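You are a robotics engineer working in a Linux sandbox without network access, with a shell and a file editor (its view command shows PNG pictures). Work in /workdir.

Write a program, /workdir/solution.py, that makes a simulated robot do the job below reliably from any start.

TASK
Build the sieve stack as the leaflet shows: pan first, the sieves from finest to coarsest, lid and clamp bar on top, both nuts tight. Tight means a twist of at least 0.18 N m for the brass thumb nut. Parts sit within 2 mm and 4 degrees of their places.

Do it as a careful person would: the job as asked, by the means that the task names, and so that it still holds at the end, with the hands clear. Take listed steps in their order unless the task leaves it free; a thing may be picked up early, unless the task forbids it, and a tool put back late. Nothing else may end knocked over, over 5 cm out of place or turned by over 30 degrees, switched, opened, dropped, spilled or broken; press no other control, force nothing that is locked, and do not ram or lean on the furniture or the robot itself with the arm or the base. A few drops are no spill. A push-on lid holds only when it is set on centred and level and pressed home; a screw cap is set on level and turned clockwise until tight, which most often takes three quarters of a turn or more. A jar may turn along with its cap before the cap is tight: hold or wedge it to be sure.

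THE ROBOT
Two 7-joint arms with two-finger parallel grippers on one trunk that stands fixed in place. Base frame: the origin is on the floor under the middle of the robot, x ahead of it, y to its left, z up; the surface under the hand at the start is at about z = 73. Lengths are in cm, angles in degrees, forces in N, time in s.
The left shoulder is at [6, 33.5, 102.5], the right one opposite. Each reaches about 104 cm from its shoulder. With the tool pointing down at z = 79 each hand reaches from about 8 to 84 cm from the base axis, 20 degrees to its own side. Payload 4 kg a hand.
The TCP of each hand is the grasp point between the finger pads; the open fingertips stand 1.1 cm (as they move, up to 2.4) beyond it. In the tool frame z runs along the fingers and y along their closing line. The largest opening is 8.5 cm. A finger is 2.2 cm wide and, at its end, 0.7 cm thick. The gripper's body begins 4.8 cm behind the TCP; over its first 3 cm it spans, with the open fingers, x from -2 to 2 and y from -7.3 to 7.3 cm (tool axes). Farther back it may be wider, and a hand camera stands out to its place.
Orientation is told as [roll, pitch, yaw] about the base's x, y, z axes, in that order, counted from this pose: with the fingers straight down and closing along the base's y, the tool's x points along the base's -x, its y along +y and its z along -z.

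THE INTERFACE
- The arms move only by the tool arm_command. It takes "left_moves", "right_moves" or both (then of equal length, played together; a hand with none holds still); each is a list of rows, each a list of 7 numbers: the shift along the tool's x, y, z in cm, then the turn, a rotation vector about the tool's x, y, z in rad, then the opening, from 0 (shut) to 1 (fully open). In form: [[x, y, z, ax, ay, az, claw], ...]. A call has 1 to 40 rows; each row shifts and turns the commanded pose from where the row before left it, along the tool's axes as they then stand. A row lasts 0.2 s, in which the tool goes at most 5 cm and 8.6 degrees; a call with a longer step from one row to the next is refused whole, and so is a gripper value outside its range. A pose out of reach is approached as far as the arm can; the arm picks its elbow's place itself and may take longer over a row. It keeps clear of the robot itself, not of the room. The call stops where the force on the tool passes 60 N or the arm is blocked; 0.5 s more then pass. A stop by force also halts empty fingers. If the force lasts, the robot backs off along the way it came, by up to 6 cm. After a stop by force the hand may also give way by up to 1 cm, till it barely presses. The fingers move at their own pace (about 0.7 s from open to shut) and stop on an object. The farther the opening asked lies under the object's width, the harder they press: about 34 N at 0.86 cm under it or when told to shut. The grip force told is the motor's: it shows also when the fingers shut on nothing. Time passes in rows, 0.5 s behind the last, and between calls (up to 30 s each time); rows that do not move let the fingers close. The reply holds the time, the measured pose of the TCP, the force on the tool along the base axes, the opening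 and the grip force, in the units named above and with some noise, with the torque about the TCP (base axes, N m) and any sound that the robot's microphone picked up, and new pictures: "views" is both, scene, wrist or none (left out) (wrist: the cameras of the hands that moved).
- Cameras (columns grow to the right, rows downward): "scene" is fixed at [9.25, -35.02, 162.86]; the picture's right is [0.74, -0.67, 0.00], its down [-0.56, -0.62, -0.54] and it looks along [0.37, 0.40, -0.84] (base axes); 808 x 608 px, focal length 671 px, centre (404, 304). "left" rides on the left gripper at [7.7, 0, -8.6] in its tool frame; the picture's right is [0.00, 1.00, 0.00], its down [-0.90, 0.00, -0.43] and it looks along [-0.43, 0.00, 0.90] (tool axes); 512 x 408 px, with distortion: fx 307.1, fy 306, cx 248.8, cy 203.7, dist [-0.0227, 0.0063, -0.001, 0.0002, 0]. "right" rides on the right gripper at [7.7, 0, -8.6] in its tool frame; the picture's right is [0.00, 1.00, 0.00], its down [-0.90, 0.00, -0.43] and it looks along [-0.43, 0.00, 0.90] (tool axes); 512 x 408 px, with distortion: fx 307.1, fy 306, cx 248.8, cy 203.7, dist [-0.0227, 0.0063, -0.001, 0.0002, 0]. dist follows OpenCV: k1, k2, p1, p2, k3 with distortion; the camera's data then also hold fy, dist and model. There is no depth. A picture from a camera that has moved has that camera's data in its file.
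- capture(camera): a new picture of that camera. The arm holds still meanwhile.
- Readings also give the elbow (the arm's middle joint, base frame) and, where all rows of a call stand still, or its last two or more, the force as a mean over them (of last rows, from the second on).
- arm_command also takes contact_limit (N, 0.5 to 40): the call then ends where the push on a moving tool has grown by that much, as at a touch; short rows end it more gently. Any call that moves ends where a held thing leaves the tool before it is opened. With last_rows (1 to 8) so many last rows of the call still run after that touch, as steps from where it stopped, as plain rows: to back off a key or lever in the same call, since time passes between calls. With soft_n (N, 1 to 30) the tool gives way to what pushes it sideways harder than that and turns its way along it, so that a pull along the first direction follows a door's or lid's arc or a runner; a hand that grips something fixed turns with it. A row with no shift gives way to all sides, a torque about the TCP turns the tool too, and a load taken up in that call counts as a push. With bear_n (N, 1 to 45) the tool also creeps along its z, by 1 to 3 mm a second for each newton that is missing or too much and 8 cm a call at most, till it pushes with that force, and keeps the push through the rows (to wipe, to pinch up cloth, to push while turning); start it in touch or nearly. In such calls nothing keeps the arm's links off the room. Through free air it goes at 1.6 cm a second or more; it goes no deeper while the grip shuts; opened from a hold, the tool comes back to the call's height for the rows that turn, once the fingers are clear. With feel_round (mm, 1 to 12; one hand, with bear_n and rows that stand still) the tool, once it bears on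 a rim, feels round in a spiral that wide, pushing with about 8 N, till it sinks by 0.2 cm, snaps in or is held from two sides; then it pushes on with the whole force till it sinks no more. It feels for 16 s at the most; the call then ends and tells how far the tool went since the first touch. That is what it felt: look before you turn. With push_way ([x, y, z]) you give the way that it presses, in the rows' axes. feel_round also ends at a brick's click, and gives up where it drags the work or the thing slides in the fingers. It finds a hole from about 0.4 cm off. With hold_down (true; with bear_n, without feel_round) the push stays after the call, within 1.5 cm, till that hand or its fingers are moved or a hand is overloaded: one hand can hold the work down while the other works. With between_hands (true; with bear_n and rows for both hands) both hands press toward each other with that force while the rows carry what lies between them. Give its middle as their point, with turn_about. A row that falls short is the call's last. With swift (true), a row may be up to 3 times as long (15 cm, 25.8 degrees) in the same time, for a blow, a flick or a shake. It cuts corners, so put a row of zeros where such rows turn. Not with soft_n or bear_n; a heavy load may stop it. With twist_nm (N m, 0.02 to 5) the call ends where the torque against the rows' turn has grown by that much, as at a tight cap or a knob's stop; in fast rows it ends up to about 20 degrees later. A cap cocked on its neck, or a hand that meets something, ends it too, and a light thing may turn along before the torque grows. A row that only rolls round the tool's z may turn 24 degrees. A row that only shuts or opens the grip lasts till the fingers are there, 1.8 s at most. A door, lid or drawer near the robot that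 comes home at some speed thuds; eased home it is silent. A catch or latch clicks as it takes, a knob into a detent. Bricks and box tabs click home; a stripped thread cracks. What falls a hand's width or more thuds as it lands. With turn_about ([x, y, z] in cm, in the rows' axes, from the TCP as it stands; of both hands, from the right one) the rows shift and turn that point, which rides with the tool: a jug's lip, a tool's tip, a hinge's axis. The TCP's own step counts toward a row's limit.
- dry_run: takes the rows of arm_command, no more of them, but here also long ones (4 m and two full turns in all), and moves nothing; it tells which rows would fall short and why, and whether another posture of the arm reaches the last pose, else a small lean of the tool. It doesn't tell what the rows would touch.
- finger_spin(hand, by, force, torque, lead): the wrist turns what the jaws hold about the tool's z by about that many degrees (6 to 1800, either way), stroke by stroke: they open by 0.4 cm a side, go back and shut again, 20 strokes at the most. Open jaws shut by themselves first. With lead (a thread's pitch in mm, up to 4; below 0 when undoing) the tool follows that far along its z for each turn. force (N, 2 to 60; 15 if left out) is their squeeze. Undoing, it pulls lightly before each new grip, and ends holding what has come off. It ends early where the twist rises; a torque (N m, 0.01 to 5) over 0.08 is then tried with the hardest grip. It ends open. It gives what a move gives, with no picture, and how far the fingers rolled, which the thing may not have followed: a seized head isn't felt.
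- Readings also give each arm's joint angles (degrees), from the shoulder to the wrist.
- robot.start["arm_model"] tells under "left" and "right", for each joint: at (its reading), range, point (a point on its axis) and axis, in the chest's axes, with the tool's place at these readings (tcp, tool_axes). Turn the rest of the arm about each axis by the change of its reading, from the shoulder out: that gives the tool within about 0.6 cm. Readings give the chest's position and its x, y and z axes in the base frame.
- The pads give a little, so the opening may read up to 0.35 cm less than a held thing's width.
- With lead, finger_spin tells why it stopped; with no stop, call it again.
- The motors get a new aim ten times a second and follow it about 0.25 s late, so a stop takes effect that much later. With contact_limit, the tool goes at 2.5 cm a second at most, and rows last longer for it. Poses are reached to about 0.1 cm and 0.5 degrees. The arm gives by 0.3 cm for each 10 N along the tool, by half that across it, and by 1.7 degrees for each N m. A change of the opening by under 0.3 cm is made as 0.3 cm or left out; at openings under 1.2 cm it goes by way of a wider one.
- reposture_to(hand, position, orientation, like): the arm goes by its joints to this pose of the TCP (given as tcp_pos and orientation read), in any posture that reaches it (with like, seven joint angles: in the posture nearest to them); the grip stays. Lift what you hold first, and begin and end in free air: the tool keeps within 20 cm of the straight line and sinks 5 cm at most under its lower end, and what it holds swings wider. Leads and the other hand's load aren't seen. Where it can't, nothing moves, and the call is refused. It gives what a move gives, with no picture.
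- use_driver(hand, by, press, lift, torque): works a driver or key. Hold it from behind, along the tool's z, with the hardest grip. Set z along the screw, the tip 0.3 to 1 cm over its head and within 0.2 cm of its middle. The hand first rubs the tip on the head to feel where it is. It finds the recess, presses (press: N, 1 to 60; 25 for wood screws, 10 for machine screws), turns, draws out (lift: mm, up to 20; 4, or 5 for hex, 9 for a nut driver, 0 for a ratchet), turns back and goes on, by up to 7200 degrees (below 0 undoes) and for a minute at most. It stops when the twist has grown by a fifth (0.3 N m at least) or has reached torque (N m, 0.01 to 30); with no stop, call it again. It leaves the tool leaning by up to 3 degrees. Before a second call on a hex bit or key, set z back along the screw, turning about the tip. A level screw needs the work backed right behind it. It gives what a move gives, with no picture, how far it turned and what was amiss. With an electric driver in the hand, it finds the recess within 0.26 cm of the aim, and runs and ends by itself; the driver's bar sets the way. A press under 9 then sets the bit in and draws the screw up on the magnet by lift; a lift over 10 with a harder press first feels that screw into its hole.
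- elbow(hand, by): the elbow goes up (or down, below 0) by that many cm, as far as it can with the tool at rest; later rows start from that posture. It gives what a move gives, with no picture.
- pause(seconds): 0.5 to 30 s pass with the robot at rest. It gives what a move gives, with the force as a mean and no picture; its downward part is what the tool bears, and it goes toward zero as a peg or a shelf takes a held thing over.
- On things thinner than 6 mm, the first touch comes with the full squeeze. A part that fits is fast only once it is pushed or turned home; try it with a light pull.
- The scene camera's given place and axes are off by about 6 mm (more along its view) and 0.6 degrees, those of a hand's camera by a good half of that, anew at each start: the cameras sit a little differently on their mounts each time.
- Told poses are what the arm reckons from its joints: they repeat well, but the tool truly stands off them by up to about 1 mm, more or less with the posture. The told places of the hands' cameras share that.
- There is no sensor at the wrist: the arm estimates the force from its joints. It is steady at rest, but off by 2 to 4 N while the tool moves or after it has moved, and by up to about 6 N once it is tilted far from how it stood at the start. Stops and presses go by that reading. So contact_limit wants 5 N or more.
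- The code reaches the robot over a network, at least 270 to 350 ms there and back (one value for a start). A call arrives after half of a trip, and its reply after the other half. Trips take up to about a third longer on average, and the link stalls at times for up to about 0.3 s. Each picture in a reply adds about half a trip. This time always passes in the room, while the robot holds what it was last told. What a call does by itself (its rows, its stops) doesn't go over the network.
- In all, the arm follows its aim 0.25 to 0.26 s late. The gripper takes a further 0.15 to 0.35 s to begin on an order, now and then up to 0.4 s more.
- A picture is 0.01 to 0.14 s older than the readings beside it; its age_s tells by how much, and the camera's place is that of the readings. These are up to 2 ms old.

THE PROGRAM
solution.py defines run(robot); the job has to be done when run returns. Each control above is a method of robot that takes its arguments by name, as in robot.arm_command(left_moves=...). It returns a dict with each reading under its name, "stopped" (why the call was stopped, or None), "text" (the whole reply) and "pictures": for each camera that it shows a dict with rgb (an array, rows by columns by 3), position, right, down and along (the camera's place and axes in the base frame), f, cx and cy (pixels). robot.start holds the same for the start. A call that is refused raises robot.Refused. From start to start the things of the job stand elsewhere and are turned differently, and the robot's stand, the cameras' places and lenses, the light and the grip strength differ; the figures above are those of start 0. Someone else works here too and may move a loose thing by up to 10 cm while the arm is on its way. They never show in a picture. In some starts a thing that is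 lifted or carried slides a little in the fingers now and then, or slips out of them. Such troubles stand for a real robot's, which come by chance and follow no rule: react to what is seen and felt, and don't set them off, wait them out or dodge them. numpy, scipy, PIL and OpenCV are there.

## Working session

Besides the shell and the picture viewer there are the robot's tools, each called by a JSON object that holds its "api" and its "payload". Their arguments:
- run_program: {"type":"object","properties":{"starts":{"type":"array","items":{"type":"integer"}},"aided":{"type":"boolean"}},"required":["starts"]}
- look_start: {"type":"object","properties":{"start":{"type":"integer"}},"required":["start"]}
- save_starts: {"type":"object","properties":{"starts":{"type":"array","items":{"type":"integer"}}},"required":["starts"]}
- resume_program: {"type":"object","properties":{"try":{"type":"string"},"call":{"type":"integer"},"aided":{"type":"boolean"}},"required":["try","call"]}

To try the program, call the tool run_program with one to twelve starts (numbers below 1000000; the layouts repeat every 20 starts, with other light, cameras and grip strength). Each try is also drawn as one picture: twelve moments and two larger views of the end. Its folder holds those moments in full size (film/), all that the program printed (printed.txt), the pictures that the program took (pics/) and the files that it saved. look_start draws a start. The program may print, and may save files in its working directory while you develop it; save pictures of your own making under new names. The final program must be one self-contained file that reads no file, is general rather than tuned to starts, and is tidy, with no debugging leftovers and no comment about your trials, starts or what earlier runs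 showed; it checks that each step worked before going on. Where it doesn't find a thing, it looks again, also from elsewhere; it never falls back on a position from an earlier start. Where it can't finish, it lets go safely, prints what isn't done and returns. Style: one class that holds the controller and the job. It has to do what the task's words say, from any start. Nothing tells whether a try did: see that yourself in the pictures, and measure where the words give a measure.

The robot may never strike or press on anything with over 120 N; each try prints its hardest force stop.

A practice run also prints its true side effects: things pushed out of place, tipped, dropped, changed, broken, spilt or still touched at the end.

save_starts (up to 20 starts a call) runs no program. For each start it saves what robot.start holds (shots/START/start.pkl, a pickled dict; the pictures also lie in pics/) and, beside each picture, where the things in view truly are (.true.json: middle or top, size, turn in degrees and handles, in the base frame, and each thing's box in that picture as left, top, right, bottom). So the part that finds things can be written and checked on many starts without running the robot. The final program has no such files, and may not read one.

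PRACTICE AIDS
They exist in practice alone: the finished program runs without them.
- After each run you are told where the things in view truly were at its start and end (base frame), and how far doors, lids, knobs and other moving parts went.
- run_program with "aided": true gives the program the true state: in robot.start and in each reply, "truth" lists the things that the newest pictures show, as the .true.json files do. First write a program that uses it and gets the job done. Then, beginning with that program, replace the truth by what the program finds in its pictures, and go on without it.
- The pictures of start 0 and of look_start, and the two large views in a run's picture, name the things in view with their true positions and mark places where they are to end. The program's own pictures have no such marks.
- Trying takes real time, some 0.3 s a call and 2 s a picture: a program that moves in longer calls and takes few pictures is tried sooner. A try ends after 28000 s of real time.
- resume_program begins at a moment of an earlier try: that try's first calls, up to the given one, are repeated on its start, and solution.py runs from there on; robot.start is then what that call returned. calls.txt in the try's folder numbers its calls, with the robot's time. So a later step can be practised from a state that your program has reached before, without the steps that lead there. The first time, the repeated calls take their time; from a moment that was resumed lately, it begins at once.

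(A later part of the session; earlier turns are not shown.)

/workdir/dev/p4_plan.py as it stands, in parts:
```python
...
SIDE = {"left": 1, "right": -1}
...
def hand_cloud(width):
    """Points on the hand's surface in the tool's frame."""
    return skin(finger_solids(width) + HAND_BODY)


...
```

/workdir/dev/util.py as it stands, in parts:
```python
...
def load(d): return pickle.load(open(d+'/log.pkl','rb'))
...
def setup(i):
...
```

```bash
cd /workdir && cat dev/p4_plan.py dev/p6_arm.py dev/e7.py dev/harness.py dev/build.sh
```

```text
# ---------------------------------------------------------------- reach, clearance and routes

SIDE = {"left": 1, "right": -1}
UPPER_ARM, FOREARM, HAND_LENGTH = 42.08, 31.44, 30.95
DOWN = turn("y", 180)
HAND_BODY = [cylinder(3.8, -14.0, -10.0), cylinder(4.7, -35.0, -14.0), box((-5.4, -3.0), (-1.5, 1.5), (-12.0, -8.3)),
             box((3.5, 9.8), (-1.25, 1.25), (-12.2, -8.3)), box((3.5, 7.2), (-4.55, 4.55), (-16.5, -14.2))]
IDLE_HAND = shape([cylinder(11.0, -36.0, 3.0)])
COMFORT = 1.5


@functools.lru_cache(maxsize=None)
def hand_cloud(width):
    """Points on the hand's surface in the tool's frame."""
    return skin(finger_solids(width) + HAND_BODY)


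def shoulder(hand):
    return np.array([6.0, 33.5 * SIDE[hand], 102.5])


def posture(hand, tools):
    """For each tool pose, with the elbow up: how far the wrist is from the shoulder, its bend and its roll."""
    line_out = tools[:, :3, 3] - HAND_LENGTH * tools[:, :3, 2] - shoulder(hand)
    reach = np.linalg.norm(line_out, axis=1)
    axis = unit(line_out)
    along = (UPPER_ARM ** 2 - FOREARM ** 2 + reach ** 2) / (2 * reach)
    lifted = np.array([-0.2, 0.2 * SIDE[hand], 1.0])
    lifted = unit(lifted - (axis @ lifted)[:, None] * axis) * np.sqrt(np.maximum(UPPER_ARM ** 2 - along ** 2, 0))[:, None]
    forearm = np.einsum("nij,ni->nj", tools[:, :3, :3], unit((reach - along)[:, None] * axis - lifted))
    return reach, np.degrees(np.arccos(np.clip(forearm[:, 2], -1, 1))), np.degrees(np.arctan2(forearm[:, 1], forearm[:, 0]))


def strain(hand, tools):
    """How awkward each tool pose is for the arm; infinite where it cannot take it."""
    reach, bend, roll = posture(hand, tools)
    cost = ((np.maximum(reach - 68.0, 0) / 2.5) ** 2 + (np.maximum(30.0 - reach, 0) / 2.5) ** 2
            + (np.maximum(bend - 95.0, 0) / 8.0) ** 2 + (np.maximum(np.abs(roll) - 95.0, 0) / 25.0) ** 2)
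    return np.where((reach < 72.8) & (reach > 25.5) & (bend < 112.0) & (np.abs(roll) < 155.0), cost, np.inf)


def within_reach(hand, tool):
    """The tool pose, drawn level toward the shoulder as far as the arm needs."""
    line_out = tool[:3, 3] - HAND_LENGTH * tool[:3, 2] - shoulder(hand)
    excess = np.linalg.norm(line_out[:2]) - math.sqrt(max(71.0 ** 2 - line_out[2] ** 2, 0.0))
    return shift(*(-max(excess, 0.0) * unit(line_out[:2]))) @ tool


def clearances(cloud, tools, obstacles):
    """The gap, up to COMFORT, that the cloud keeps from each obstacle at each tool pose."""
    result = np.empty((len(tools), len(obstacles)))
    for index, other in enumerate(obstacles):
        local = (inverse(other.pose) @ tools).astype(np.float32)
        points = local[:, :3, :3] @ cloud.T.astype(np.float32) + local[:, :3, 3:]
        near = np.ones(points[:, 0].shape, bool)
        for axis in range(3):
            near &= (points[:, axis] > other.body.low[axis] - COMFORT) & (points[:, axis] < other.body.high[axis] + COMFORT)
        gaps = np.full(near.shape, COMFORT)
        gaps[near] = gap_to(other.body.solids, points.transpose(0, 2, 1)[near])
        result[:, index] = np.minimum(gaps.min(1), COMFORT)
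    return result


def awkwardness(hand, stations, cloud, obstacles):
    """The cost of each option; stations lists, for each point of the motion, one tool pose an option."""
    cost = np.max([strain(hand, tools) for tools in stations], axis=0)
    able = np.isfinite(cost)
    if able.any():
        gaps = np.min([clearances(cloud, tools[able], obstacles) for tools in stations], axis=0)
        cost[able] += np.where(gaps.min(1) < 0.1, np.inf, (2.0 * (COMFORT - gaps) ** 2).sum(1))
    return cost


def viewpoint(target, distance, yaw, pitch=0.0, roll=0.0):
    """A tool pose whose camera has the target in plain view, clear of the fingers."""
    rotation = turn("z", yaw) @ turn("y", pitch) @ turn("x", roll) @ DOWN
    spot = CAMERA_MOUNT[:3, 3] + distance * np.array([-0.3, 0.0, 0.954])
    return shift(*(np.asarray(target) - carry(rotation, spot))) @ rotation


def to_state(tool):
    """A tool pose as place, lean from the vertical and spin, in which routes run straight."""
    lean = align(-UP, tool[:3, 2])
    level = lean.T @ tool @ DOWN
    return np.r_[tool[:3, 3], rotation_vector(lean)[:2], math.atan2(level[1, 0], level[0, 0])]


def from_states(states):
    tools = np.tile(np.eye(4), (len(states), 1, 1))
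    lean = Rotation.from_rotvec(np.c_[states[:, 3:5], np.zeros(len(states))])
    tools[:, :3, :3] = (lean * Rotation.from_rotvec(states[:, 5:] * UP)).as_matrix() @ DOWN[:3, :3]
    tools[:, :3, 3] = states[:, :3]
    return tools


def leg(start, end, step, parts=1):
    """Tool poses from one state to another, so many parts a row."""
    change = end - start
    count = parts * max(1, math.ceil(np.linalg.norm(change[:3]) / step),
                        math.ceil(math.degrees(np.linalg.norm(change[3:5]) + abs(change[5])) / 8.2))
    return from_states(start + change * np.arange(1, count + 1)[:, None] / count)


def straight(start, end, step=4.5):
    """Tool poses, one a row, along the short way between two poses."""
    first, last = to_state(start), to_state(end)
    last[5] -= math.tau * round((last[5] - first[5]) / math.tau)
    return list(leg(first, last, step))


def routes(hand, start, roll, goal, cloud, obstacles):
    """Clear ways from a tool pose, at which the wrist has that roll, to another; the shortest first."""
    first, last = to_state(start), to_state(goal)
    rolls = np.unwrap(posture(hand, np.r_[[start], leg(first, last, 3.0)])[2], period=360.0)
    last[5] -= math.tau * round((rolls[-1] + 360.0 * round((roll - rolls[0]) / 360.0)) / 360.0)

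    def corners(tool, state, back, floor):
        aside = shift(-back) @ tool
        above = shift(z=max(floor - carry(tool, cloud)[:, 2].min(), 0.0)) @ aside
        return [np.r_[place[:3, 3], state[3:]] for place in (aside, within_reach(hand, above))]

    options = []
    for floor, leave, arrive in itertools.product((7.0, 12.0, 17.0, 23.0), (0.0, 8.0), (0.0, 8.0)):
        states = ([first] + corners(start, first, leave, TABLE_Z + floor)
                  + corners(goal, last, arrive, TABLE_Z + floor)[::-1] + [last])
        legs = [(a, b) for a, b in zip(states, states[1:]) if np.abs(a - b).max() > 1e-9] or [(first, last)]
        options.append((round(sum(np.linalg.norm((a - b)[:3]) + 2.0 for a, b in legs), 6), legs))
    needed = np.minimum(clearances(cloud, np.array([start, goal]), obstacles).min(0) - 0.1, COMFORT - 0.3)
    for _, legs in sorted(dict(options).items()):
        tools = np.concatenate([leg(a, b, 4.5, parts=3) for a, b in legs])
        if (clearances(cloud, tools, obstacles) >= needed).all():
            path = []
            for a, b in legs:
                path += path[-1:] + list(leg(a, b, 4.5))
            yield path


def rows_along(start, tools, width):
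    """The rows of arm_command that lead from a tool pose through the others."""
    steps = [inverse(a) @ b for a, b in zip([start] + list(tools), tools)]
    return [[*map(float, step[:3, 3]), *map(float, rotation_vector(step)), min(width / 8.5, 1.0)] for step in steps]
# ---------------------------------------------------------------- the controller

class SieveStacker:
    """Builds the sieve stack with both hands, steered by the hand cameras."""

    def __init__(self, robot):
        self.robot = robot
        self.readings = dict(robot.start)
        self.offset = {hand: np.zeros(3) for hand in SIDE}
        self.bias = {hand: np.zeros(3) for hand in SIDE}
        self.mount = {hand: np.eye(4) for hand in SIDE}
        self.wood = {}
        self.aim = {hand: self.measured(hand) for hand in SIDE}
        self.opening = {hand: 8.5 for hand in SIDE}
        self.load = {hand: None for hand in SIDE}
        self.table = thing("table", TABLE, place=shift(z=TABLE_Z))
        self.base, self.board, self.leaflet = thing("base", BASE), thing("board", BOARD), thing("leaflet", LEAFLET)
        self.parts = []

    # ------------------------------------------------------------ moving and looking

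    def measured(self, hand):
        """The tool's pose by the newest readings."""
        angles = self.readings[hand + "_orientation"]
        place = np.array(self.readings[hand + "_tcp_pos"]) + self.bias[hand]
        return pose(Rotation.from_euler("xyz", angles, degrees=True).as_matrix(), place) @ DOWN

    def wrist_roll(self, hand):
        return -SIDE[hand] * self.readings[hand + "_joint angles"][6]

    def command(self, control, **arguments):
        reply = getattr(self.robot, control)(**arguments)
        self.readings.update(reply)
        return reply

    def move(self, hand, tools, width=None, look=False, **options):
        """Takes the tool through the poses, one a row. The reply holds a view where one is asked for."""
        if width is not None:
            self.opening[hand] = width
        rows = rows_along(self.aim[hand], list(tools) + [tools[-1]] * look, self.opening[hand])
        while rows:
            batch, rows = rows[:40], rows[40:]
            if look and not rows:
                options["views"] = "wrist"
            reply = self.command("arm_command", **{hand + "_moves": batch}, **options)
            if reply["stopped"]:
                break
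        reply["view"] = self.view_of(hand, reply) if "views" in options else None
        reached = self.measured(hand)
        error = np.r_[reached[:3, 3] - tools[-1][:3, 3], rotation_vector(reached @ inverse(tools[-1]))]
        astray = reply["stopped"] or np.linalg.norm(error[:3]) > 0.5 or np.linalg.norm(error[3:]) > 0.03
        self.aim[hand] = reached if astray or "bear_n" in options else nudge(tools[-1], 0.5 * error)
        reply["arrived"] = not astray
        return reply

    def view_of(self, hand, reply):
        view = make_view(reply["pictures"][hand], hand, reply[hand + "_width"])
        self.calibrated(view)
        self.bias[hand] = view.tool[:3, 3] - reply[hand + "_tcp_pos"]
        return view

    def calibrated(self, view):
        """Puts the view's camera where it truly is."""
        told = shift(*self.offset[view.hand]) @ view.told
        view.camera, view.tool = told @ self.mount[view.hand], told @ inverse(CAMERA_MOUNT)
        view.wood = self.wood.get(view.hand)

    def look(self, hand):
        return self.move(hand, [self.aim[hand]], look=True)["view"] or self.look(hand)

    def obstacles(self, hand, but=()):
        idle = thing("hand", IDLE_HAND, place=self.aim["left" if hand == "right" else "right"])
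        things = [self.table, self.board, self.base, self.leaflet, idle] + self.parts
        return [other for other in things if other.pose is not None and not any(other is one for one in but)]

    def travel(self, hand, goal, width=None, look=False):
        """Moves the hand and its load to a pose by a clear way; None where there is none."""
        load = self.load[hand]
        widths = {round(self.readings[hand + "_width"] * 2) / 2} | ({width} if width else set())
        clouds = [hand_cloud(one) for one in widths] + ([carry(load.grip, skin(load.body.solids))] if load else [])
        ways = routes(hand, self.aim[hand], self.wrist_roll(hand), goal, np.vstack(clouds), self.obstacles(hand, [load]))
        for path in itertools.islice(ways, 5):
            rows = rows_along(self.aim[hand], path[::-(len(path) // 40 + 1)][::-1], self.opening[hand])
            if "every row is in reach" in self.robot.dry_run(**{hand + "_moves": rows})["text"]:
                return self.move(hand, path, width, look)
        return None

    def look_from(self, hand, tools):
        """A view from each of the poses that the hand can get to."""
        views = []
        for tool in (within_reach(hand, tool) for tool in tools):
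            if np.isfinite(awkwardness(hand, [tool[None]], hand_cloud(8.5), self.obstacles(hand)))[0]:
                reply = self.travel(hand, tool, look=True)
                if reply and reply["view"]:
                    views.append(reply["view"])
        return views

    def park(self, hand):
        """Takes the hand out of the other's way."""
        x, y = self.base.pose[:2, 3]
        spot = shift(min(x - 6.0, 42.0), y + 34.0 * SIDE[hand], TABLE_Z + 27.0) @ turn("z", 90 * SIDE[hand]) @ DOWN
        if np.linalg.norm(spot[:3, 3] - self.aim[hand][:3, 3]) > 3.0:
            self.travel(hand, spot)
def run(robot):
    t0=_time.time(); print('wall start',_time.strftime('%H:%M:%S'))
    robot=Logged(robot); s=SieveStacker(robot); np.set_printoptions(precision=2,suppress=True,linewidth=200)
    truth=[]
    def note(r):
        for t in r.get('truth',[]):
            if not any(t['name']==u['name'] and np.linalg.norm(np.array(t['centre'])-u['centre'])<3 for u in truth): truth.append(t)
    try:
        note(robot.start); views={}
        for h in sorted(SIDE,key=lambda h:-abs(s.aim[h][1,3])):
            robot.tag='home'
            r=s.travel(h,shift(42,20*SIDE[h],106)@turn('z',25*SIDE[h])@DOWN,look=True)
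            views[h]=[r['view']]; s.wood[h]=wood_colour(views[h]); s.calibrated(r['view'])
        s.base.pose,sc=max((find_base(v) for v in views.values()),key=lambda r:r[1]); print(s.base.pose[:3,3],sc)
        B=s.base.pose[:3,3]; s.board.pose=s.base.pose@shift(3)
        lf=[t for t in truth if 'leaflet' in t['name']]
        s.park('right')
        for h in SIDE:
            sg=SIDE[h]; robot.tag='calib'
            vs=s.look_from(h,[shift(B[0]-5,B[1]+5*sg,99)@turn('z',sg*y)@DOWN for y in (30,90,150,210)]
                +[viewpoint(B+(0,0,8),d,sg*y,p,r) for d,y,p,r in((27,150,-20,0),(30,100,0,20),(27,60,-20,0),(30,60,20,0),(30,30,0,-20))])
            print(h,len(vs),s.readings['time_s'])
            e,p,sc=fit_mount(s.base,vs); print(e[:3,3],np.degrees(rotation_vector(e)),p[:3,3],sc)
            robot.tag='survey'
            vs=s.look_from(h,[viewpoint(B+(x,sg*y,1),d,sg*w,p) for x,y,d,w,p in((15,7,35,25,0),(10,27,33,45,0),(3,33,32,90,8),(0,20,32,120,0))])
            print(h,len(vs),s.readings['time_s'])
            for c in robot.log: note(c[3])
            lf=[t for t in truth if 'leaflet' in t['name']]
            if lf: s.leaflet.pose=shift(lf[0]['centre'][0],lf[0]['centre'][1],73)@turn('z',lf[0]['yaw']+90)@shift(-9.6)@turn('y',27)
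            for t in sorted(truth,key=lambda t:t['centre'][1]*-sg):
                n=t['name']; C=np.array(t['centre'])
                if any(k in n for k in('base','board','leaflet')) or (('bar' in n and h=='right') or ('bar' not in n and (C[1]-B[1])*sg<0)): continue
                robot.tag=('close',n,tuple(C))
                opts=[[(15.5 if 'nut' in n else 17,y,0) for y in (90,60,120,40)]]
                if 'nut' in n: opts+=[[(17,y,-22) for y in (30,45,15,60)],[(17,y,-15) for y in (130,110,150,90)]]
                elif t['tilt']>2: opts+=[[(20,y,-15) for y in (30,45,15,60)]]
                for o in opts:
                    tools=np.array([viewpoint(C,d+1.5,sg*y,p) for d,y,p in o])
                    c=awkwardness(h,[tools],hand_cloud(8.5),s.obstacles(h))+np.arange(len(o))*.3
                    vs=s.look_from(h,[tools[c.argmin()]])
                    if not vs: print(n,'no view',c)
            s.park(h)
    except Exception: traceback.print_exc(file=__import__('sys').stdout)
    robot.save(); print('wall',_time.time()-t0,_time.strftime('%H:%M:%S'))


import pickle, time as _time, traceback
class Logged:
    def __init__(s,robot):
        s._r=robot; s.log=[]; s.Refused=robot.Refused; s.tag=None
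        s.start=robot.start
        if 'left_tcp_pos' not in s.start: s.start.update(robot.pause(seconds=.5))
        s.log.append(('start',None,{},dict(s.start)))
    def __getattr__(s,name):
        f=getattr(s._r,name)
        def call(**k):
            try: r=f(**k)
            except Exception as e:
                print('   REFUSED',name,e); raise
            s.log.append((name,s.tag,k,dict(r)))
            if name=='dry_run':
                if 'every row is in reach' not in r['text']: print('   dry:',r['text'].replace('\n',' | ')[:400])
            elif r.get('stopped'): print('   [%d] stop:'%(len(s.log)-1),r['stopped'])
            return r
        return call
    def save(s): pickle.dump(s.log,open('log.pkl','wb'))
#!/bin/bash
# usage: build.sh [extra files]
cd /workdir; : > solution.py
for f in dev/p[0-9]_*.py; do cat $f >> solution.py; case $f in *p6_*|*p7_*) echo >> solution.py;; *p9_*) ;; *) printf '\n\n' >> solution.py;; esac; done
for f in "$@"; do cat $f >> solution.py; done
python3 -m py_compile solution.py
```

```bash
cd /workdir && cat dev/util.py dev/fake.py dev/t9.py dev/t10.py
```

```text
import sys, pickle, json, glob, time, os
D=os.path.dirname(os.path.abspath(__file__))
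for f in sorted(glob.glob(D+'/p[0-9]_*.py')): exec(compile(open(f).read(),f,'exec'))
np.set_printoptions(precision=3,suppress=True,linewidth=170)
def overlay(view,items,scale=3,pad=25,others=(),size=None):
    im=cv2.resize(np.clip(view.image[...,::-1],0,255).astype(np.uint8),None,fx=scale,fy=scale,interpolation=cv2.INTER_CUBIC); allp=[]
    for body,place in items:
        e=visible_edges(view,body,place,others)
        if not len(e): continue
        px=project(view,carry(place,e[:,:3]))[0]; allp.append(px)
        for u,v in px: cv2.circle(im,(int(((u+.5)*scale-.5)*16),int(((v+.5)*scale-.5)*16)),14,(255,0,255),-1,cv2.LINE_AA,4)
    if pad is None or not allp: return im if size is None else cv2.resize(im,size,interpolation=cv2.INTER_AREA)
    a=np.vstack(allp); c=(a.min(0)+a.max(0))/2*scale; h=((a.max(0)-a.min(0)).max()/2+pad/scale)*scale
    im=cv2.getRectSubPix(im,(int(2*h),int(2*h)),tuple(map(float,c)))
    return cv2.resize(im,size or (400,400),interpolation=cv2.INTER_AREA)
def sheet(ims,n,path='view/a.png'):
    ims=list(ims)
    while len(ims)%n: ims.append(np.zeros_like(ims[0]))
    cv2.imwrite(path,np.vstack([np.hstack(ims[k:k+n]) for k in range(0,len(ims),n)]))
def load(d): return pickle.load(open(d+'/log.pkl','rb'))
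def rundir(i,runs=('008','009','010')): return [d for r in runs for d in glob.glob(f'/workdir/runs/{r}_start{i}')][0]
def truth_of(log):
    T=[]
    for n,t,k,r in log:
        for x in r.get('truth',[]):
            if not any(x['name']==u['name'] and np.linalg.norm(np.array(x['centre'])-u['centre'])<3 for u in T): T.append(x)
    return T
def setup(i):
    log=load(rundir(i)); V=[]
    for n,t,k,r in log[1:]:
        for h in r.get('pictures',{}):
            v=make_view(r['pictures'][h],h,r[h+'_width']); v.tag=t; V.append(v)
    T=truth_of(log); b=[t for t in T if 'base' in t['name']][0]['centre']; base=thing('base',BASE,place=shift(b[0],b[1],74))
    f=f'/workdir/dev/cache/m{i}.pkl'
    if not os.path.exists(f):
        os.makedirs('/workdir/dev/cache',exist_ok=True)
        pickle.dump({h:fit_mount(base,[v for v in V if v.hand==h and v.tag=='calib']) for h in SIDE},open(f,'wb'))
    M=pickle.load(open(f,'rb'))
    for h in SIDE:
        for v in V:
            if v.hand==h: v.camera=v.told@M[h][0]
        w=wood_colour([v for v in V if v.hand==h and v.tag=='survey'])
        for v in V:
            if v.hand==h: v.wood=w
    return V,T,base
KINDS=[('finest sieve',SIEVE,'blue'),('fine sieve',SIEVE,'green'),('medium sieve',SIEVE,'gold'),('coarse sieve',SIEVE,'red'),('sieve lid',LID,'grey'),('bottom pan',PAN,'grey'),('clamp bar',BAR,'grey'),('brass thumb nut',NUT,'gold'),('brass thumb nut',NUT,'gold')]
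# kinematic stand-in to catch coding errors offline
import sys,pickle,json,numpy as np
sys.path.insert(0,'/workdir')
import solution as S
from scipy.spatial.transform import Rotation as Rot
class Fake:
    class Refused(Exception): pass
    def __init__(s,i):
        s.start=pickle.load(open(f'/workdir/shots/{i}/start.pkl','rb')); s.start['truth']=json.load(open(f'/workdir/shots/{i}/pics/000_scene.true.json'))['things']
        s.r=dict(s.start); s.t=0
        s.T={h:S.pose(Rot.from_euler('xyz',s.r[h+'_orientation'],degrees=True).as_matrix(),s.r[h+'_tcp_pos'])@S.DOWN for h in S.SIDE}
    def dry_run(s,**k): return {'text':'every row is in reach'}
    def arm_command(s,**k):
        r={'stopped':None,'pictures':{}}
        for h in S.SIDE:
            for row in k.get(h+'_moves',[]):
                assert np.linalg.norm(row[:3])<=5 and np.degrees(np.linalg.norm(row[3:6]))<=8.6,row
                s.T[h]=s.T[h]@S.pose(Rot.from_rotvec(row[3:6]).as_matrix(),row[:3]); s.t+=.2
            if h+'_moves' in k:
                s.r[h+'_joint angles']=[0]*6+[-S.SIDE[h]*S.posture(h,s.T[h][None])[2][0].round()]
                if 'views' in k: r['pictures'][h]=s.start['pictures'][h]
            s.r[h+'_tcp_pos']=s.T[h][:3,3].copy(); s.r[h+'_orientation']=Rot.from_matrix((s.T[h]@S.DOWN)[:3,:3]).as_euler('xyz',degrees=True)
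        s.t+=.85; s.r['time_s']=round(s.t,1); return {**s.r,**r}
def vo(self,hand,reply):
    v=S.make_view(reply['pictures'][hand],hand,8.5); self.calibrated(v); return v
S.SieveStacker.view_of=vo
S.Logged.save=lambda s:None
S.run(Fake(int(sys.argv[1])))
from util import *
cv2.setNumThreads(1)
def one(i):
    V,T,base=setup(i); t0=time.time(); views=[v for v in V if v.tag in('calib','survey','home')]; out=[]
    lf=find_leaflet(views,base); tl=[t for t in T if 'leaf' in t['name']]
    if tl:
        L=shift(tl[0]['centre'][0],tl[0]['centre'][1],73)@turn('z',tl[0]['yaw']+90)@shift(-9.6)
        out.append('leaf '+('None' if lf is None else str(((inverse(L)@lf)[:2,3]).round(1))+' %.0f'%(np.degrees(to_state(lf@turn('y',-27)@DOWN)[5])-tl[0]['yaw']-90)))
    else: out.append('leaf ? '+str(lf is not None))
    others=[base]; allowed=(np.abs(GRID_X-base.pose[0,3]-4)<22)&(np.abs(GRID_Y-base.pose[1,3])<50)
    if lf is not None: allowed&=carry(inverse(lf@turn('y',-27)),np.stack([GRID_X,GRID_Y,GRID_X*0],-1))[...,0]<-1
    res=[]
    for n,b,c in KINDS:
        p=thing(n,b,c); pl,sc=find_part(p,views,others,allowed)
        if pl is None: out.append(n[:6]+' NONE'); continue
        p.pose=pl; others.append(p); m=middle(b,pl); t=min([t for t in T if t['name']==n],key=lambda t:np.linalg.norm(m-t['centre'])); e=np.linalg.norm(m-t['centre'])
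        out.append('%s %.1f %.0f/%d %.2f%s'%(n[:6],e,tilt(pl),t['tilt'],sc,' !!' if e>.4 or abs(tilt(pl)-t['tilt'])>8 else '')); res.append((n,pl))
    pickle.dump(res,open(f'dev/cache/s{i}.pkl','wb'))
    return '%d %.0fs '%(i,time.time()-t0)+' | '.join(out)
if __name__=='__main__':
    from multiprocessing import Pool
    with Pool(2) as P:
        for r in P.imap(one,[int(a) for a in sys.argv[1:]] or range(20)): print(r)
from util import *
cv2.setNumThreads(1)
def one(i):
    V,T,base=setup(i); res=pickle.load(open(f'dev/cache/s{i}.pkl','rb')); out=[]
    P=[thing(n,b,c,pl) for (n,b,c),(_,pl) in zip(KINDS,res)]
    for p in P:
        m=middle(p.body,p.pose); t=min([t for t in T if t['name']==p.name],key=lambda t:np.linalg.norm(m-t['centre']))
        cv=[v for v in V if isinstance(v.tag,tuple) and np.allclose(v.tag[2],t['centre'])]
        if not cv: continue
        oth=[base]+[o for o in P if o is not p]; sv=views_of(p.pose,[v for v in V if v.tag in('calib','survey') and v.hand==cv[0].hand],3)
        g=[p.pose]+lying_guesses(p.body,shift(m[0],m[1])@turn('z',np.degrees(math.atan2(p.pose[1,0],p.pose[0,0]))),p.body.leans)
        row=[i,p.name,t['tilt']]
        for vs in (cv[:1],cv[:1]+sv,cv+sv):
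            pl,sc=best_fit(p.body,g,vs,oth); row+=[np.linalg.norm((middle(p.body,pl)-t['centre'])[:2]),middle(p.body,pl)[2]-t['centre'][2],tilt(pl)-t['tilt'],sc]
        out.append(row)
    return out
if __name__=='__main__':
    from multiprocessing import Pool
    with Pool(2) as P: R=[r for o in P.imap(one,range(20)) for r in o]
    for n in dict.fromkeys(k[0] for k in KINDS):
        A=np.array([r[3:] for r in R if r[1]==n]); print(n,len(A)); print('  med',np.median(np.abs(A),0)); print('  max',np.abs(A).max(0)); print('  min score',A[:,3::4].min(0),'mean dz',A[:,1::4].mean(0))
    for r in R:
        if max(abs(r[5]),abs(r[9]),abs(r[13]))>(6 if 'nut' in r[1] else 3): print(r[:3],np.array(r[3:]).round(2))
```

View /workdir/start0/pics/000_scene.png

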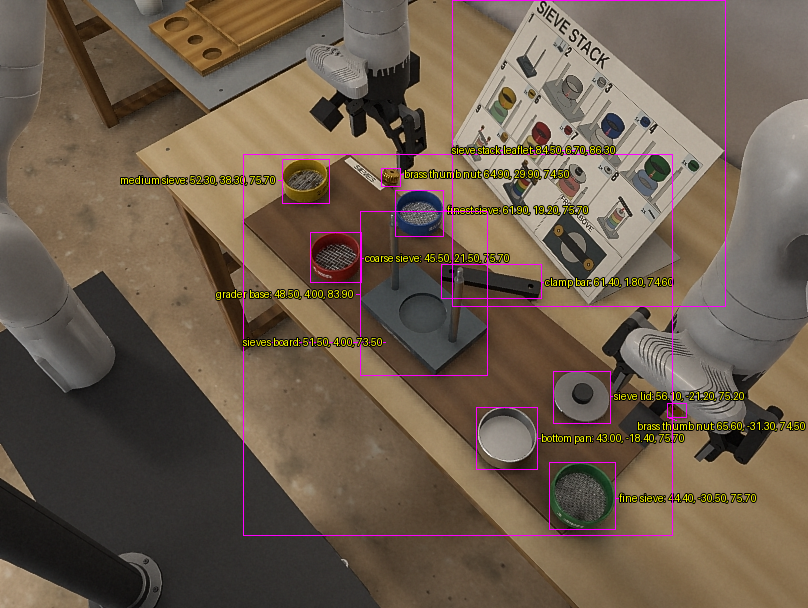

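```bash
cd /workdir && cat dev/e4.py dev/e5.py dev/e6.py | head -220; ls runs; cat shots/0/pics/000_scene.true.json | head -c 1800
```

```text
def tr(d,h,name):
    r=d.cap('scene'); print('TRUTH',[(t['name'],t['centre'],t['yaw'],t['tilt']) for t in r['truth'] if t['name'] in name]); return r['truth']
def raw(d,h,rows,**k):
    r=d.upd(d.r.arm_command(**{h+'_moves':[list(map(float,x))+[d.claw[h]] for x in rows]},**k))
    print('  raw',r['time_s'],r[h+'_tcp_pos'],r[h+'_orientation'],r[h+'_force'],r['stopped']); return r
def run(robot):
    robot.start.update(robot.pause(seconds=.5))
    d=Dev(robot)
    B={'right':np.array([53.51,4.10]),'left':np.array([53.53,4.02])}
    home={'left':[38,38,100],'right':[38,-32,100]}
    h='right'
    for k in range(4): raw(d,h,[[0]*6])
    for k in range(3):
        raw(d,h,[[0,0,1,0,0,0]]*3); raw(d,h,[[0]*6]); raw(d,h,[[0,0,-1,0,0,0]]*3+[[0]*6]*4)
    for k in range(5): raw(d,h,[[.03,0,0,0,0,0]])
    R=ypr(-90); d.grip(h,5); d.go(h,[58,-16,100],R); d.go(h,[58,-16,90],R)
    T={t['name']:t for t in tr(d,h,['sieve lid'])+d.snap(h)['truth']}
    c=T['sieve lid']['centre']; p=np.array([c[0],c[1],77.5])
    d.go(h,p+[0,0,5],R); d.go(h,p,R,step=1.5)
    d.grip(h,0); d.go(h,p+[0,0,6],R,step=2); d.snap(h,'held')
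    g=np.array([*B[h],89.0+3.5])
    d.go(h,[p[0],p[1],100],R); d.go(h,[g[0],g[1],100],R); d.go(h,g+[0,0,1.5],R,step=2);  d.snap(h,'hover')
    d.go(h,g-[0,0,.8],R,step=.15,contact_limit=7,tag='push'); print('   dz',d.pose(h)[0][2]-g[2]); d.snap(h,'pushed')
    d.grip(h,5); d.go(h,g+[0,0,6],R,step=2); d.snap(h,'released'); d.go(h,home[h],R); T={t['name']:t for t in tr(d,h,['sieve lid','clamp bar'])}
    h='left'; c=T['clamp bar']['centre']; R=ypr(T['clamp bar']['yaw']+180); p=np.array([c[0],c[1],74+2.55])
    d.grip(h,5); d.go(h,[c[0]-4,c[1]+10,100],R); d.go(h,p+[0,0,8],R); d.snap(h,'pre'); d.go(h,p,R,step=1.5)
    d.grip(h,0); d.go(h,p+[0,0,6],R,step=2); d.snap(h,'held')
    R=ypr(90); g=np.array([*B[h],91.4+2.55])
    d.go(h,[p[0]-3,p[1]+3,99],R); d.go(h,[g[0],g[1],99],R); d.go(h,g+[0,0,3.2],R,step=2);  d.snap(h,'hover')
    for off in [(0,.3),(.2,0),(0,.15),(0,-.15),(-.1,0),(0,0)]:
        o=np.array([*off,0]); print('OFFSET',off)
        d.go(h,g+[0,0,3.0]+(d.pose(h)[0]-g)*[1,1,0],R,step=1); d.go(h,g+o+[0,0,3.0],R,step=1)
        d.go(h,g+o-[0,0,.8],R,step=.2,contact_limit=7,tag='push'); print('   dz',d.pose(h)[0][2]-g[2]); d.snap(h,'pushed'); tr(d,h,['clamp bar','grader base'])
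    d.grip(h,5); d.go(h,g+[0,0,6],R,step=2); d.snap(h,'released'); tr(d,h,['clamp bar','grader base'])
def tr(d,h,name):
    r=d.cap('scene'); print('TRUTH',[(t['name'],t['centre'],t['yaw'],t['tilt']) for t in r['truth'] if t['name'] in name and t['centre'][2]>80]); return r['truth']
def spin(d,h,**k):
    r=d.upd(d.r.finger_spin(hand=h,**k)); print('SPIN',k,{a:b for a,b in r.items() if a not in('text','truth','pictures') and not a.startswith('chest') and not a.startswith('right' if h=='left' else 'left')}); d.claw[h]=r[h+'_width']/8.5; tr(d,h,['brass thumb nut','grader base'])
def run(robot):
    robot.start.update(robot.pause(seconds=.5))
    d=Dev(robot)
    B={'right':np.array([53.51,4.10]),'left':np.array([53.53,4.02])}
    home={'left':[38,38,100],'right':[38,-32,100]}
    for h,sg,c in(('left',1,[66.8,37.9]),('right',-1,[63.3,-31.6])):
        R=ypr(sg*100); p=np.array([*c,76.8])
        d.grip(h,5); d.go(h,[c[0]-5,c[1],100],R); d.go(h,p+[0,0,8],R); d.snap(h,'pre'); d.go(h,p,R,step=1.5); d.snap(h,'at')
        d.grip(h,0); d.go(h,p+[0,0,6],R,step=2); d.snap(h,'held')
        g=np.array([B[h][0],B[h][1]+sg*6.4,93.8+2.8])
        d.go(h,[p[0]-5,p[1],100],R); d.go(h,[g[0],g[1],100],R); d.snap(h,'hover')
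        for off in ([(0,.3),(.2,0),(0,.12),(0,-.15)] if h=='left' else [])+[(0,0)]:
            o=np.array([*off,0]); print('OFFSET',off)
            d.go(h,g+o+[0,0,.6],R,step=1)
            d.go(h,g+o-[0,0,1.2],R,step=.15,contact_limit=6,tag='push'); print('   dz',d.pose(h)[0][2]-g[2]); d.snap(h,'pushed'); tr(d,h,['brass thumb nut'])
        if h=='left':
            for k in range(3): spin(d,h,by=360,lead=1.25,torque=.25)
            d.snap(h,'spun')
        for k in range(3): spin(d,h,by=1800,lead=1.25,torque=.25)
        d.snap(h,'spun')
        d.grip(h,5); d.go(h,g+[0,0,4],step=2); d.snap(h,'released'); d.go(h,home[h],R)
def raw(d,h,rows,**k):
    r=d.upd(d.r.arm_command(**{h+'_moves':[list(map(float,x))+[d.claw[h]] for x in rows]},**k))
    print('  raw',r['time_s'],r[h+'_tcp_pos'],r[h+'_orientation'],r[h+'_force'],r[h+'_wrist_torque'],r[h+'_width'],r[h+'_grip_force'],r['stopped'],{k:v for k,v in r.items() if 'sound' in k or 'hear' in k}); return r
def nut(d):
    r=d.cap('scene'); print('     TRUTH',[(t['centre'],t['yaw'],t['tilt']) for t in r['truth'] if 'nut' in t['name'] and t['centre'][1]<4])
def run(robot):
    robot.start.update(robot.pause(seconds=.5))
    d=Dev(robot); h='right'; a=math.radians
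    nut(d); d.grip(h,0); nut(d)
    for k in range(6): raw(d,h,[[0,0,0,0,0,a(-2)]]*3)
    nut(d)
    for k in range(26):
        r=raw(d,h,[[0,0,0,0,0,a(1.5)]]*3)
        if k%2: nut(d)
    print(r['text'])
002_start8
003_start8
004_start8
005_start8
006_start8
007_start8
008_start0
008_start14
008_start16
008_start9
009_start1
009_start10
009_start11
009_start12
009_start13
009_start2
009_start3
009_start4
009_start5
009_start6
009_start7
009_start8
010_start15
010_start17
010_start18
010_start19
{"time_s": 0.0, "things": [{"name": "bottom pan", "centre": [43.0, -18.4, 75.7], "size": [8.0, 8.0, 3.4], "yaw": 19.0, "tilt": 0, "foot_top_z": [74.0, 77.4], "box": [476, 407, 537, 469]}, {"name": "finest sieve", "centre": [61.9, 19.2, 75.7], "size": [8.0, 8.0, 3.4], "yaw": 8.0, "tilt": 0, "foot_top_z": [74.0, 77.4], "box": [395, 190, 443, 236]}, {"name": "fine sieve", "centre": [44.4, -30.5, 75.7], "size": [8.0, 8.0, 3.4], "yaw": 107.0, "tilt": 0, "foot_top_z": [74.0, 77.4], "box": [549, 462, 615, 529]}, {"name": "medium sieve", "centre": [52.3, 38.3, 75.7], "size": [8.0, 8.0, 3.4], "yaw": -161.0, "tilt": 0, "foot_top_z": [74.0, 77.4], "box": [282, 159, 329, 203]}, {"name": "coarse sieve", "centre": [45.5, 21.5, 75.7], "size": [8.0, 8.0, 3.4], "yaw": -75.0, "tilt": 0, "foot_top_z": [74.0, 77.4], "box": [310, 232, 361, 282]}, {"name": "sieve lid", "centre": [56.1, -21.2, 75.2], "size": [8.0, 8.0, 2.4], "yaw": 59.0, "tilt": 0, "foot_top_z": [74.0, 76.4], "box": [553, 371, 610, 423]}, {"name": "clamp bar", "centre": [61.4, 1.8, 74.6], "size": [16.0, 2.6, 1.2], "yaw": -55.0, "tilt": 0, "foot_top_z": [74.0, 75.2], "box": [441, 264, 541, 298]}, {"name": "brass thumb nut", "centre": [64.9, 29.9, 74.5], "size": [3.1, 3.1, 2.0], "yaw": 148.0, "tilt": 23, "foot_top_z": [72.8, 76.2], "box":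 [381, 168, 400, 186]}, {"name": "brass thumb nut", "centre": [65.6, -31.3, 74.5], "size": [3.1, 3.1, 2.0], "yaw": 82.0, "tilt": 91, "foot_top_z": [72.6, 76.4], "box": [667, 403, 686, 417]}, {"name": "grader base", "centre": [48.5, 4.0, 83.9], "size": [17.0, 11.0, 19.8], "yaw": -90.0, "tilt": 0, "foot_top_z": [74.0, 93.8], "box": [360, 211, 487, 375]}, {"name": "sieves board", "centre": [51.5, 4.0, 73.5], "size": [72.0, 24.0, 1.0], "yaw": -90.0, "tilt": 0, "foot_top_z": [73.0, 74.0], "box": [24
```

```bash
cd /workdir && python3 -c "
import pickle,numpy as np
for i in range(20):
    s=pickle.load(open(f'shots/{i}/start.pkl','rb'))
    print(i,*[(np.round(s[h+'_tcp_pos']).astype(int).tolist(),round(s[h+'_orientation'][2]),np.round(s[h+'_joint angles']).astype(int).tolist()) for h in('left','right')])
print([j['range'] for j in s['arm_model']['left']['joints']] if 'joints' in s['arm_model']['left'] else s['arm_model']['left'])
print(list(s.keys()))
"; python3 - <<'E'
import sys; sys.path.insert(0,'/workdir/dev')
from util import *
print(len(hand_cloud(3.0)))
V,T,base=setup(0)
for v in V:
    if v.tag=='survey' and v.hand=='left': 
        cv2.imwrite('/workdir/view/a.png',cv2.resize(np.clip(v.image[...,::-1],0,255).astype(np.uint8),None,fx=2,fy=2)); break
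E
```

```text
0 ([52, 16, 100], 0, [-3, 32, -39, 80, 20, 75, 144]) ([44, -32, 106], 0, [-52, 36, -92, 92, 36, 90, 140])
1 ([45, 7, 108], 0, [21, 23, -19, 72, 8, 86, 141]) ([48, -40, 109], 0, [32, 21, 61, 82, -18, 88, -151])
2 ([42, 20, 108], 0, [-2, 11, -28, 88, 5, 82, 154]) ([42, -18, 106], 0, [-12, 17, -46, 88, 12, 80, 145])
3 ([44, 12, 104], 0, [5, 22, -34, 85, 12, 77, 140]) ([41, -22, 110], 0, [-38, 27, -86, 88, 27, 90, 132])
4 ([43, 15, 105], 0, [-1, 19, -37, 87, 12, 78, 143]) ([47, -28, 106], 0, [-40, 34, -81, 86, 34, 88, 140])
5 ([37, 5, 103], 0, [34, 17, -10, 90, 3, 74, 135]) ([45, -30, 110], 0, [-46, 30, -82, 84, 29, 92, 146])
6 ([42, 18, 107], 0, [-6, 14, -36, 89, 8, 79, 149]) ([48, -26, 101], 0, [-32, 34, -70, 90, 33, 79, 139])
7 ([51, 18, 102], 0, [-10, 31, -47, 80, 23, 79, 143]) ([51, -19, 104], 0, [-12, 31, -50, 78, 23, 82, 143])
8 ([44, 13, 110], 0, [-2, 20, -42, 78, 14, 87, 140]) ([46, -30, 103], 0, [-45, 39, -88, 93, 39, 86, 135])
9 ([51, 19, 102], 0, [-13, 31, -49, 80, 23, 79, 143]) ([51, -20, 103], 0, [-15, 31, -52, 81, 24, 80, 143])
10 ([45, 10, 107], 0, [15, 21, -24, 77, 8, 84, 142]) ([53, -34, 101], 0, [-38, 39, -68, 81, 36, 83, 150])
11 ([37, 4, 105], 0, [25, 19, -25, 85, 8, 78, 129]) ([47, -42, 107], 0, [29, 20, 58, 86, -17, 83, -150])
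12 ([44, 15, 110], 0, [3, 17, -32, 78, 9, 87, 145]) ([41, -20, 109], 0, [-30, 22, -72, 88, 21, 86, 138])
13 ([44, 14, 110], 0, [-3, 20, -43, 78, 13, 87, 141]) ([45, -30, 108], 0, [-46, 32, -84, 86, 32, 90, 143])
14 ([47, 27, 104], 0, [-10, 18, -25, 89, 8, 75, 164]) ([45, -11, 108], 0, [11, 20, -27, 77, 9, 85, 142])
15 ([50, 22, 101], 0, [-19, 30, -53, 85, 25, 77, 144]) ([51, -18, 104], 0, [-8, 30, -46, 76, 22, 82, 144])
16 ([55, 37, 100], 0, [28, 35, 57, 82, -29, 80, -150]) ([45, -9, 106], 0, [20, 22, -18, 77, 7, 82, 143])
17 ([44, 14, 107], 0, [-4, 20, -44, 82, 14, 83, 140]) ([53, -34, 101], 0, [-39, 39, -69, 82, 36, 83, 150])
18 ([45, 7, 104], 0, [21, 24, -19, 78, 8, 79, 140]) ([43, -34, 110], 0, [120, -37, 77, 90, 37, 98, 140])
19 ([38, -2, 109], 0, [47, 22, -1, 71, 0, 87, 132]) ([46, -43, 105], 0, [31, 21, 64, 91, -19, 80, -145])
{'at': [47.02, 22.1, -1.36, 70.57, 0.5, 87.34, 131.71], 'range': [[-175.0, 175.0], [-126.0, 126.0], [-175.0, 175.0], [2.0, 145.0], [-175.0, 175.0], [-117.0, 117.0], [-175.0, 175.0]], 'point': [[6.0, 33.0, -12.84], [6.39, 33.37, 0.0], [12.26, 28.01, 19.49], [17.18, 21.8, 38.99], [30.55, 5.83, 38.03], [37.58, -2.08, 37.54], [37.56, -2.1, 20.79]], 'axis': [[0.0, 0.0, -1.0], [0.7315, 0.6818, 0.0], [0.2565, -0.2752, 0.9266], [0.7463, 0.6655, -0.0089], [0.6645, -0.7458, -0.0464], [0.7466, 0.6653, -0.0002], [-0.0002, -0.0001, -1.0]], 'slides': [False, False, False, False, False, False, False], 'tcp': [37.56, -2.1, 6.59], 'tool_axes': [[-1.0, 0.0001, 0.0002], [0.0001, 1.0, -0.0001], [-0.0002, -0.0001, -1.0]]}
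['stopped', 'text', 'time_s', 'left_tcp_pos', 'left_orientation', 'left_force', 'left_wrist_torque', 'left_width', 'left_grip_force', 'left_joint angles', 'left_elbow', 'right_tcp_pos', 'right_orientation', 'right_force', 'right_wrist_torque', 'right_width', 'right_grip_force', 'right_joint angles', 'right_elbow', 'chest position', 'chest axes', 'pictures', 'arm_model']
1288
```

View /workdir/view/a.png

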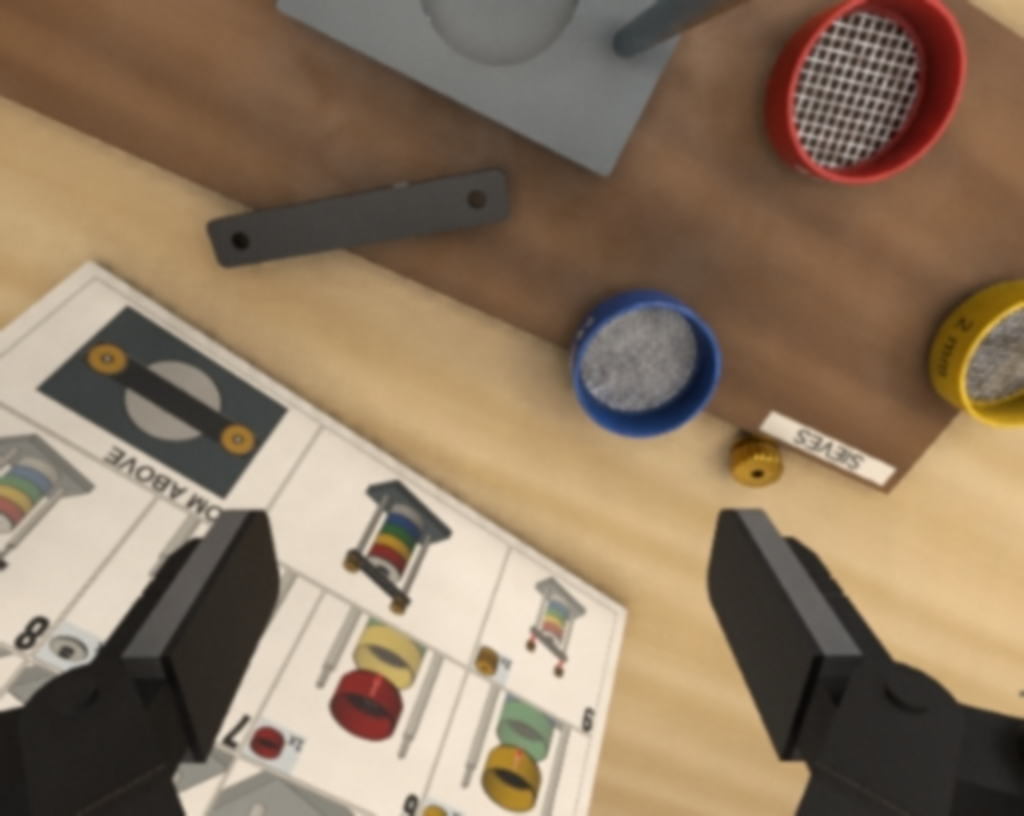

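```bash
cd /workdir && python3 - <<'E'
import sys; sys.path.insert(0,'/workdir/dev')
from util import *
R=[]
for i in range(20):
    M=pickle.load(open(f'dev/cache/m{i}.pkl','rb')); T=json.load(open(f'shots/{i}/pics/000_scene.true.json'))['things']; b=[t for t in T if 'base' in t['name']][0]['centre']
    for h in SIDE:
        e,p,sc=M[h]; R.append([*(p[:3,3]-[b[0],b[1],74]),np.degrees(math.atan2(p[1,0],p[0,0])),sc])
R=np.array(R); print(R[::2].mean(0),R[::2].std(0)); print(R[1::2].mean(0),R[1::2].std(0)); print(np.abs(R).max(0),R[:,4].min())
E
grep -h -i "feel\|left the\|leaves" runs/00*/calls.txt | head -5; ls runs/006_start8; tail -5 runs/006_start8/calls.txt | cut -c1-400; grep SPIN runs/006_start8/printed.txt | cut -c1-700 | tail -3
```

```text
[-0.011  0.007 -0.071 -0.049  0.765] [0.045 0.06  0.032 0.109 0.046]
[-0.011  0.032  0.028  0.099  0.747] [0.096 0.088 0.033 0.11  0.05 ]
[0.215 0.217 0.119 0.367 0.822] 0.6155912427704726
calls.txt
film
film.png
log.pkl
pics
printed.txt
solution.py
336 897.1 s arm_command
337 898.6 s arm_command
338 900.0 s arm_command
339 901.3 s arm_command
340 906.1 s arm_command
SPIN {'by': 1800, 'lead': 1.25, 'torque': 0.25} {'stopped': None, 'time_s': 778.5, 'right_tcp_pos': [53.56, -2.29, 96.01], 'right_orientation': [0.5, 0.0, 29.6], 'right_force': [-2.7, 0.6, 0.8], 'right_mean force': [-2.67, 0.56, 0.78], 'right_wrist_torque': [-0.11, -0.4, 0.09], 'right_width': 4.61, 'right_grip_force': 0.0, 'right_joint angles': [48.2, 40.6, 31.5, 67.6, -20.9, 77.2, -168.8], 'right_elbow': [24.91, -12.81, 134.18], 'fingers rolled': 950.0, 'strokes': 6}
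SPIN {'by': 1800, 'lead': 1.25, 'torque': 0.25} {'stopped': None, 'time_s': 840.0, 'right_tcp_pos': [53.52, -2.26, 95.79], 'right_orientation': [-0.3, -0.4, 29.3], 'right_force': [0.3, -0.9, 1.8], 'right_mean force': [0.27, -0.91, 1.81], 'right_wrist_torque': [0.08, 0.15, -0.06], 'right_width': 4.48, 'right_grip_force': 0.1, 'right_joint angles': [49.8, 40.7, 33.6, 68.5, -21.6, 76.4, -168.7], 'right_elbow': [24.4, -12.2, 134.09], 'fingers rolled': 720.0, 'strokes': 5}
SPIN {'by': 1800, 'lead': 1.25, 'torque': 0.25} {'stopped': 'the twist at the wrist rose to the torque asked for', 'time_s': 895.5, 'right_tcp_pos': [53.52, -2.27, 95.69], 'right_orientation': [0.2, 0.0, 119.3], 'right_force': [-1.2, -1.5, 0.5], 'right_mean force': [-1.4, -1.51, 0.43], 'right_wrist_torque': [0.24, -0.16, -0.04], 'right_width': 4.52, 'right_grip_force': 0.0, 'right_joint angles': [39.3, 39.0, 12.7, 67.3, -8.2, 74.7, -87.8], 'right_elbow': [26.9, -16.61, 135.1], 'fingers rolled': 501.0, 'strokes': 5}
```

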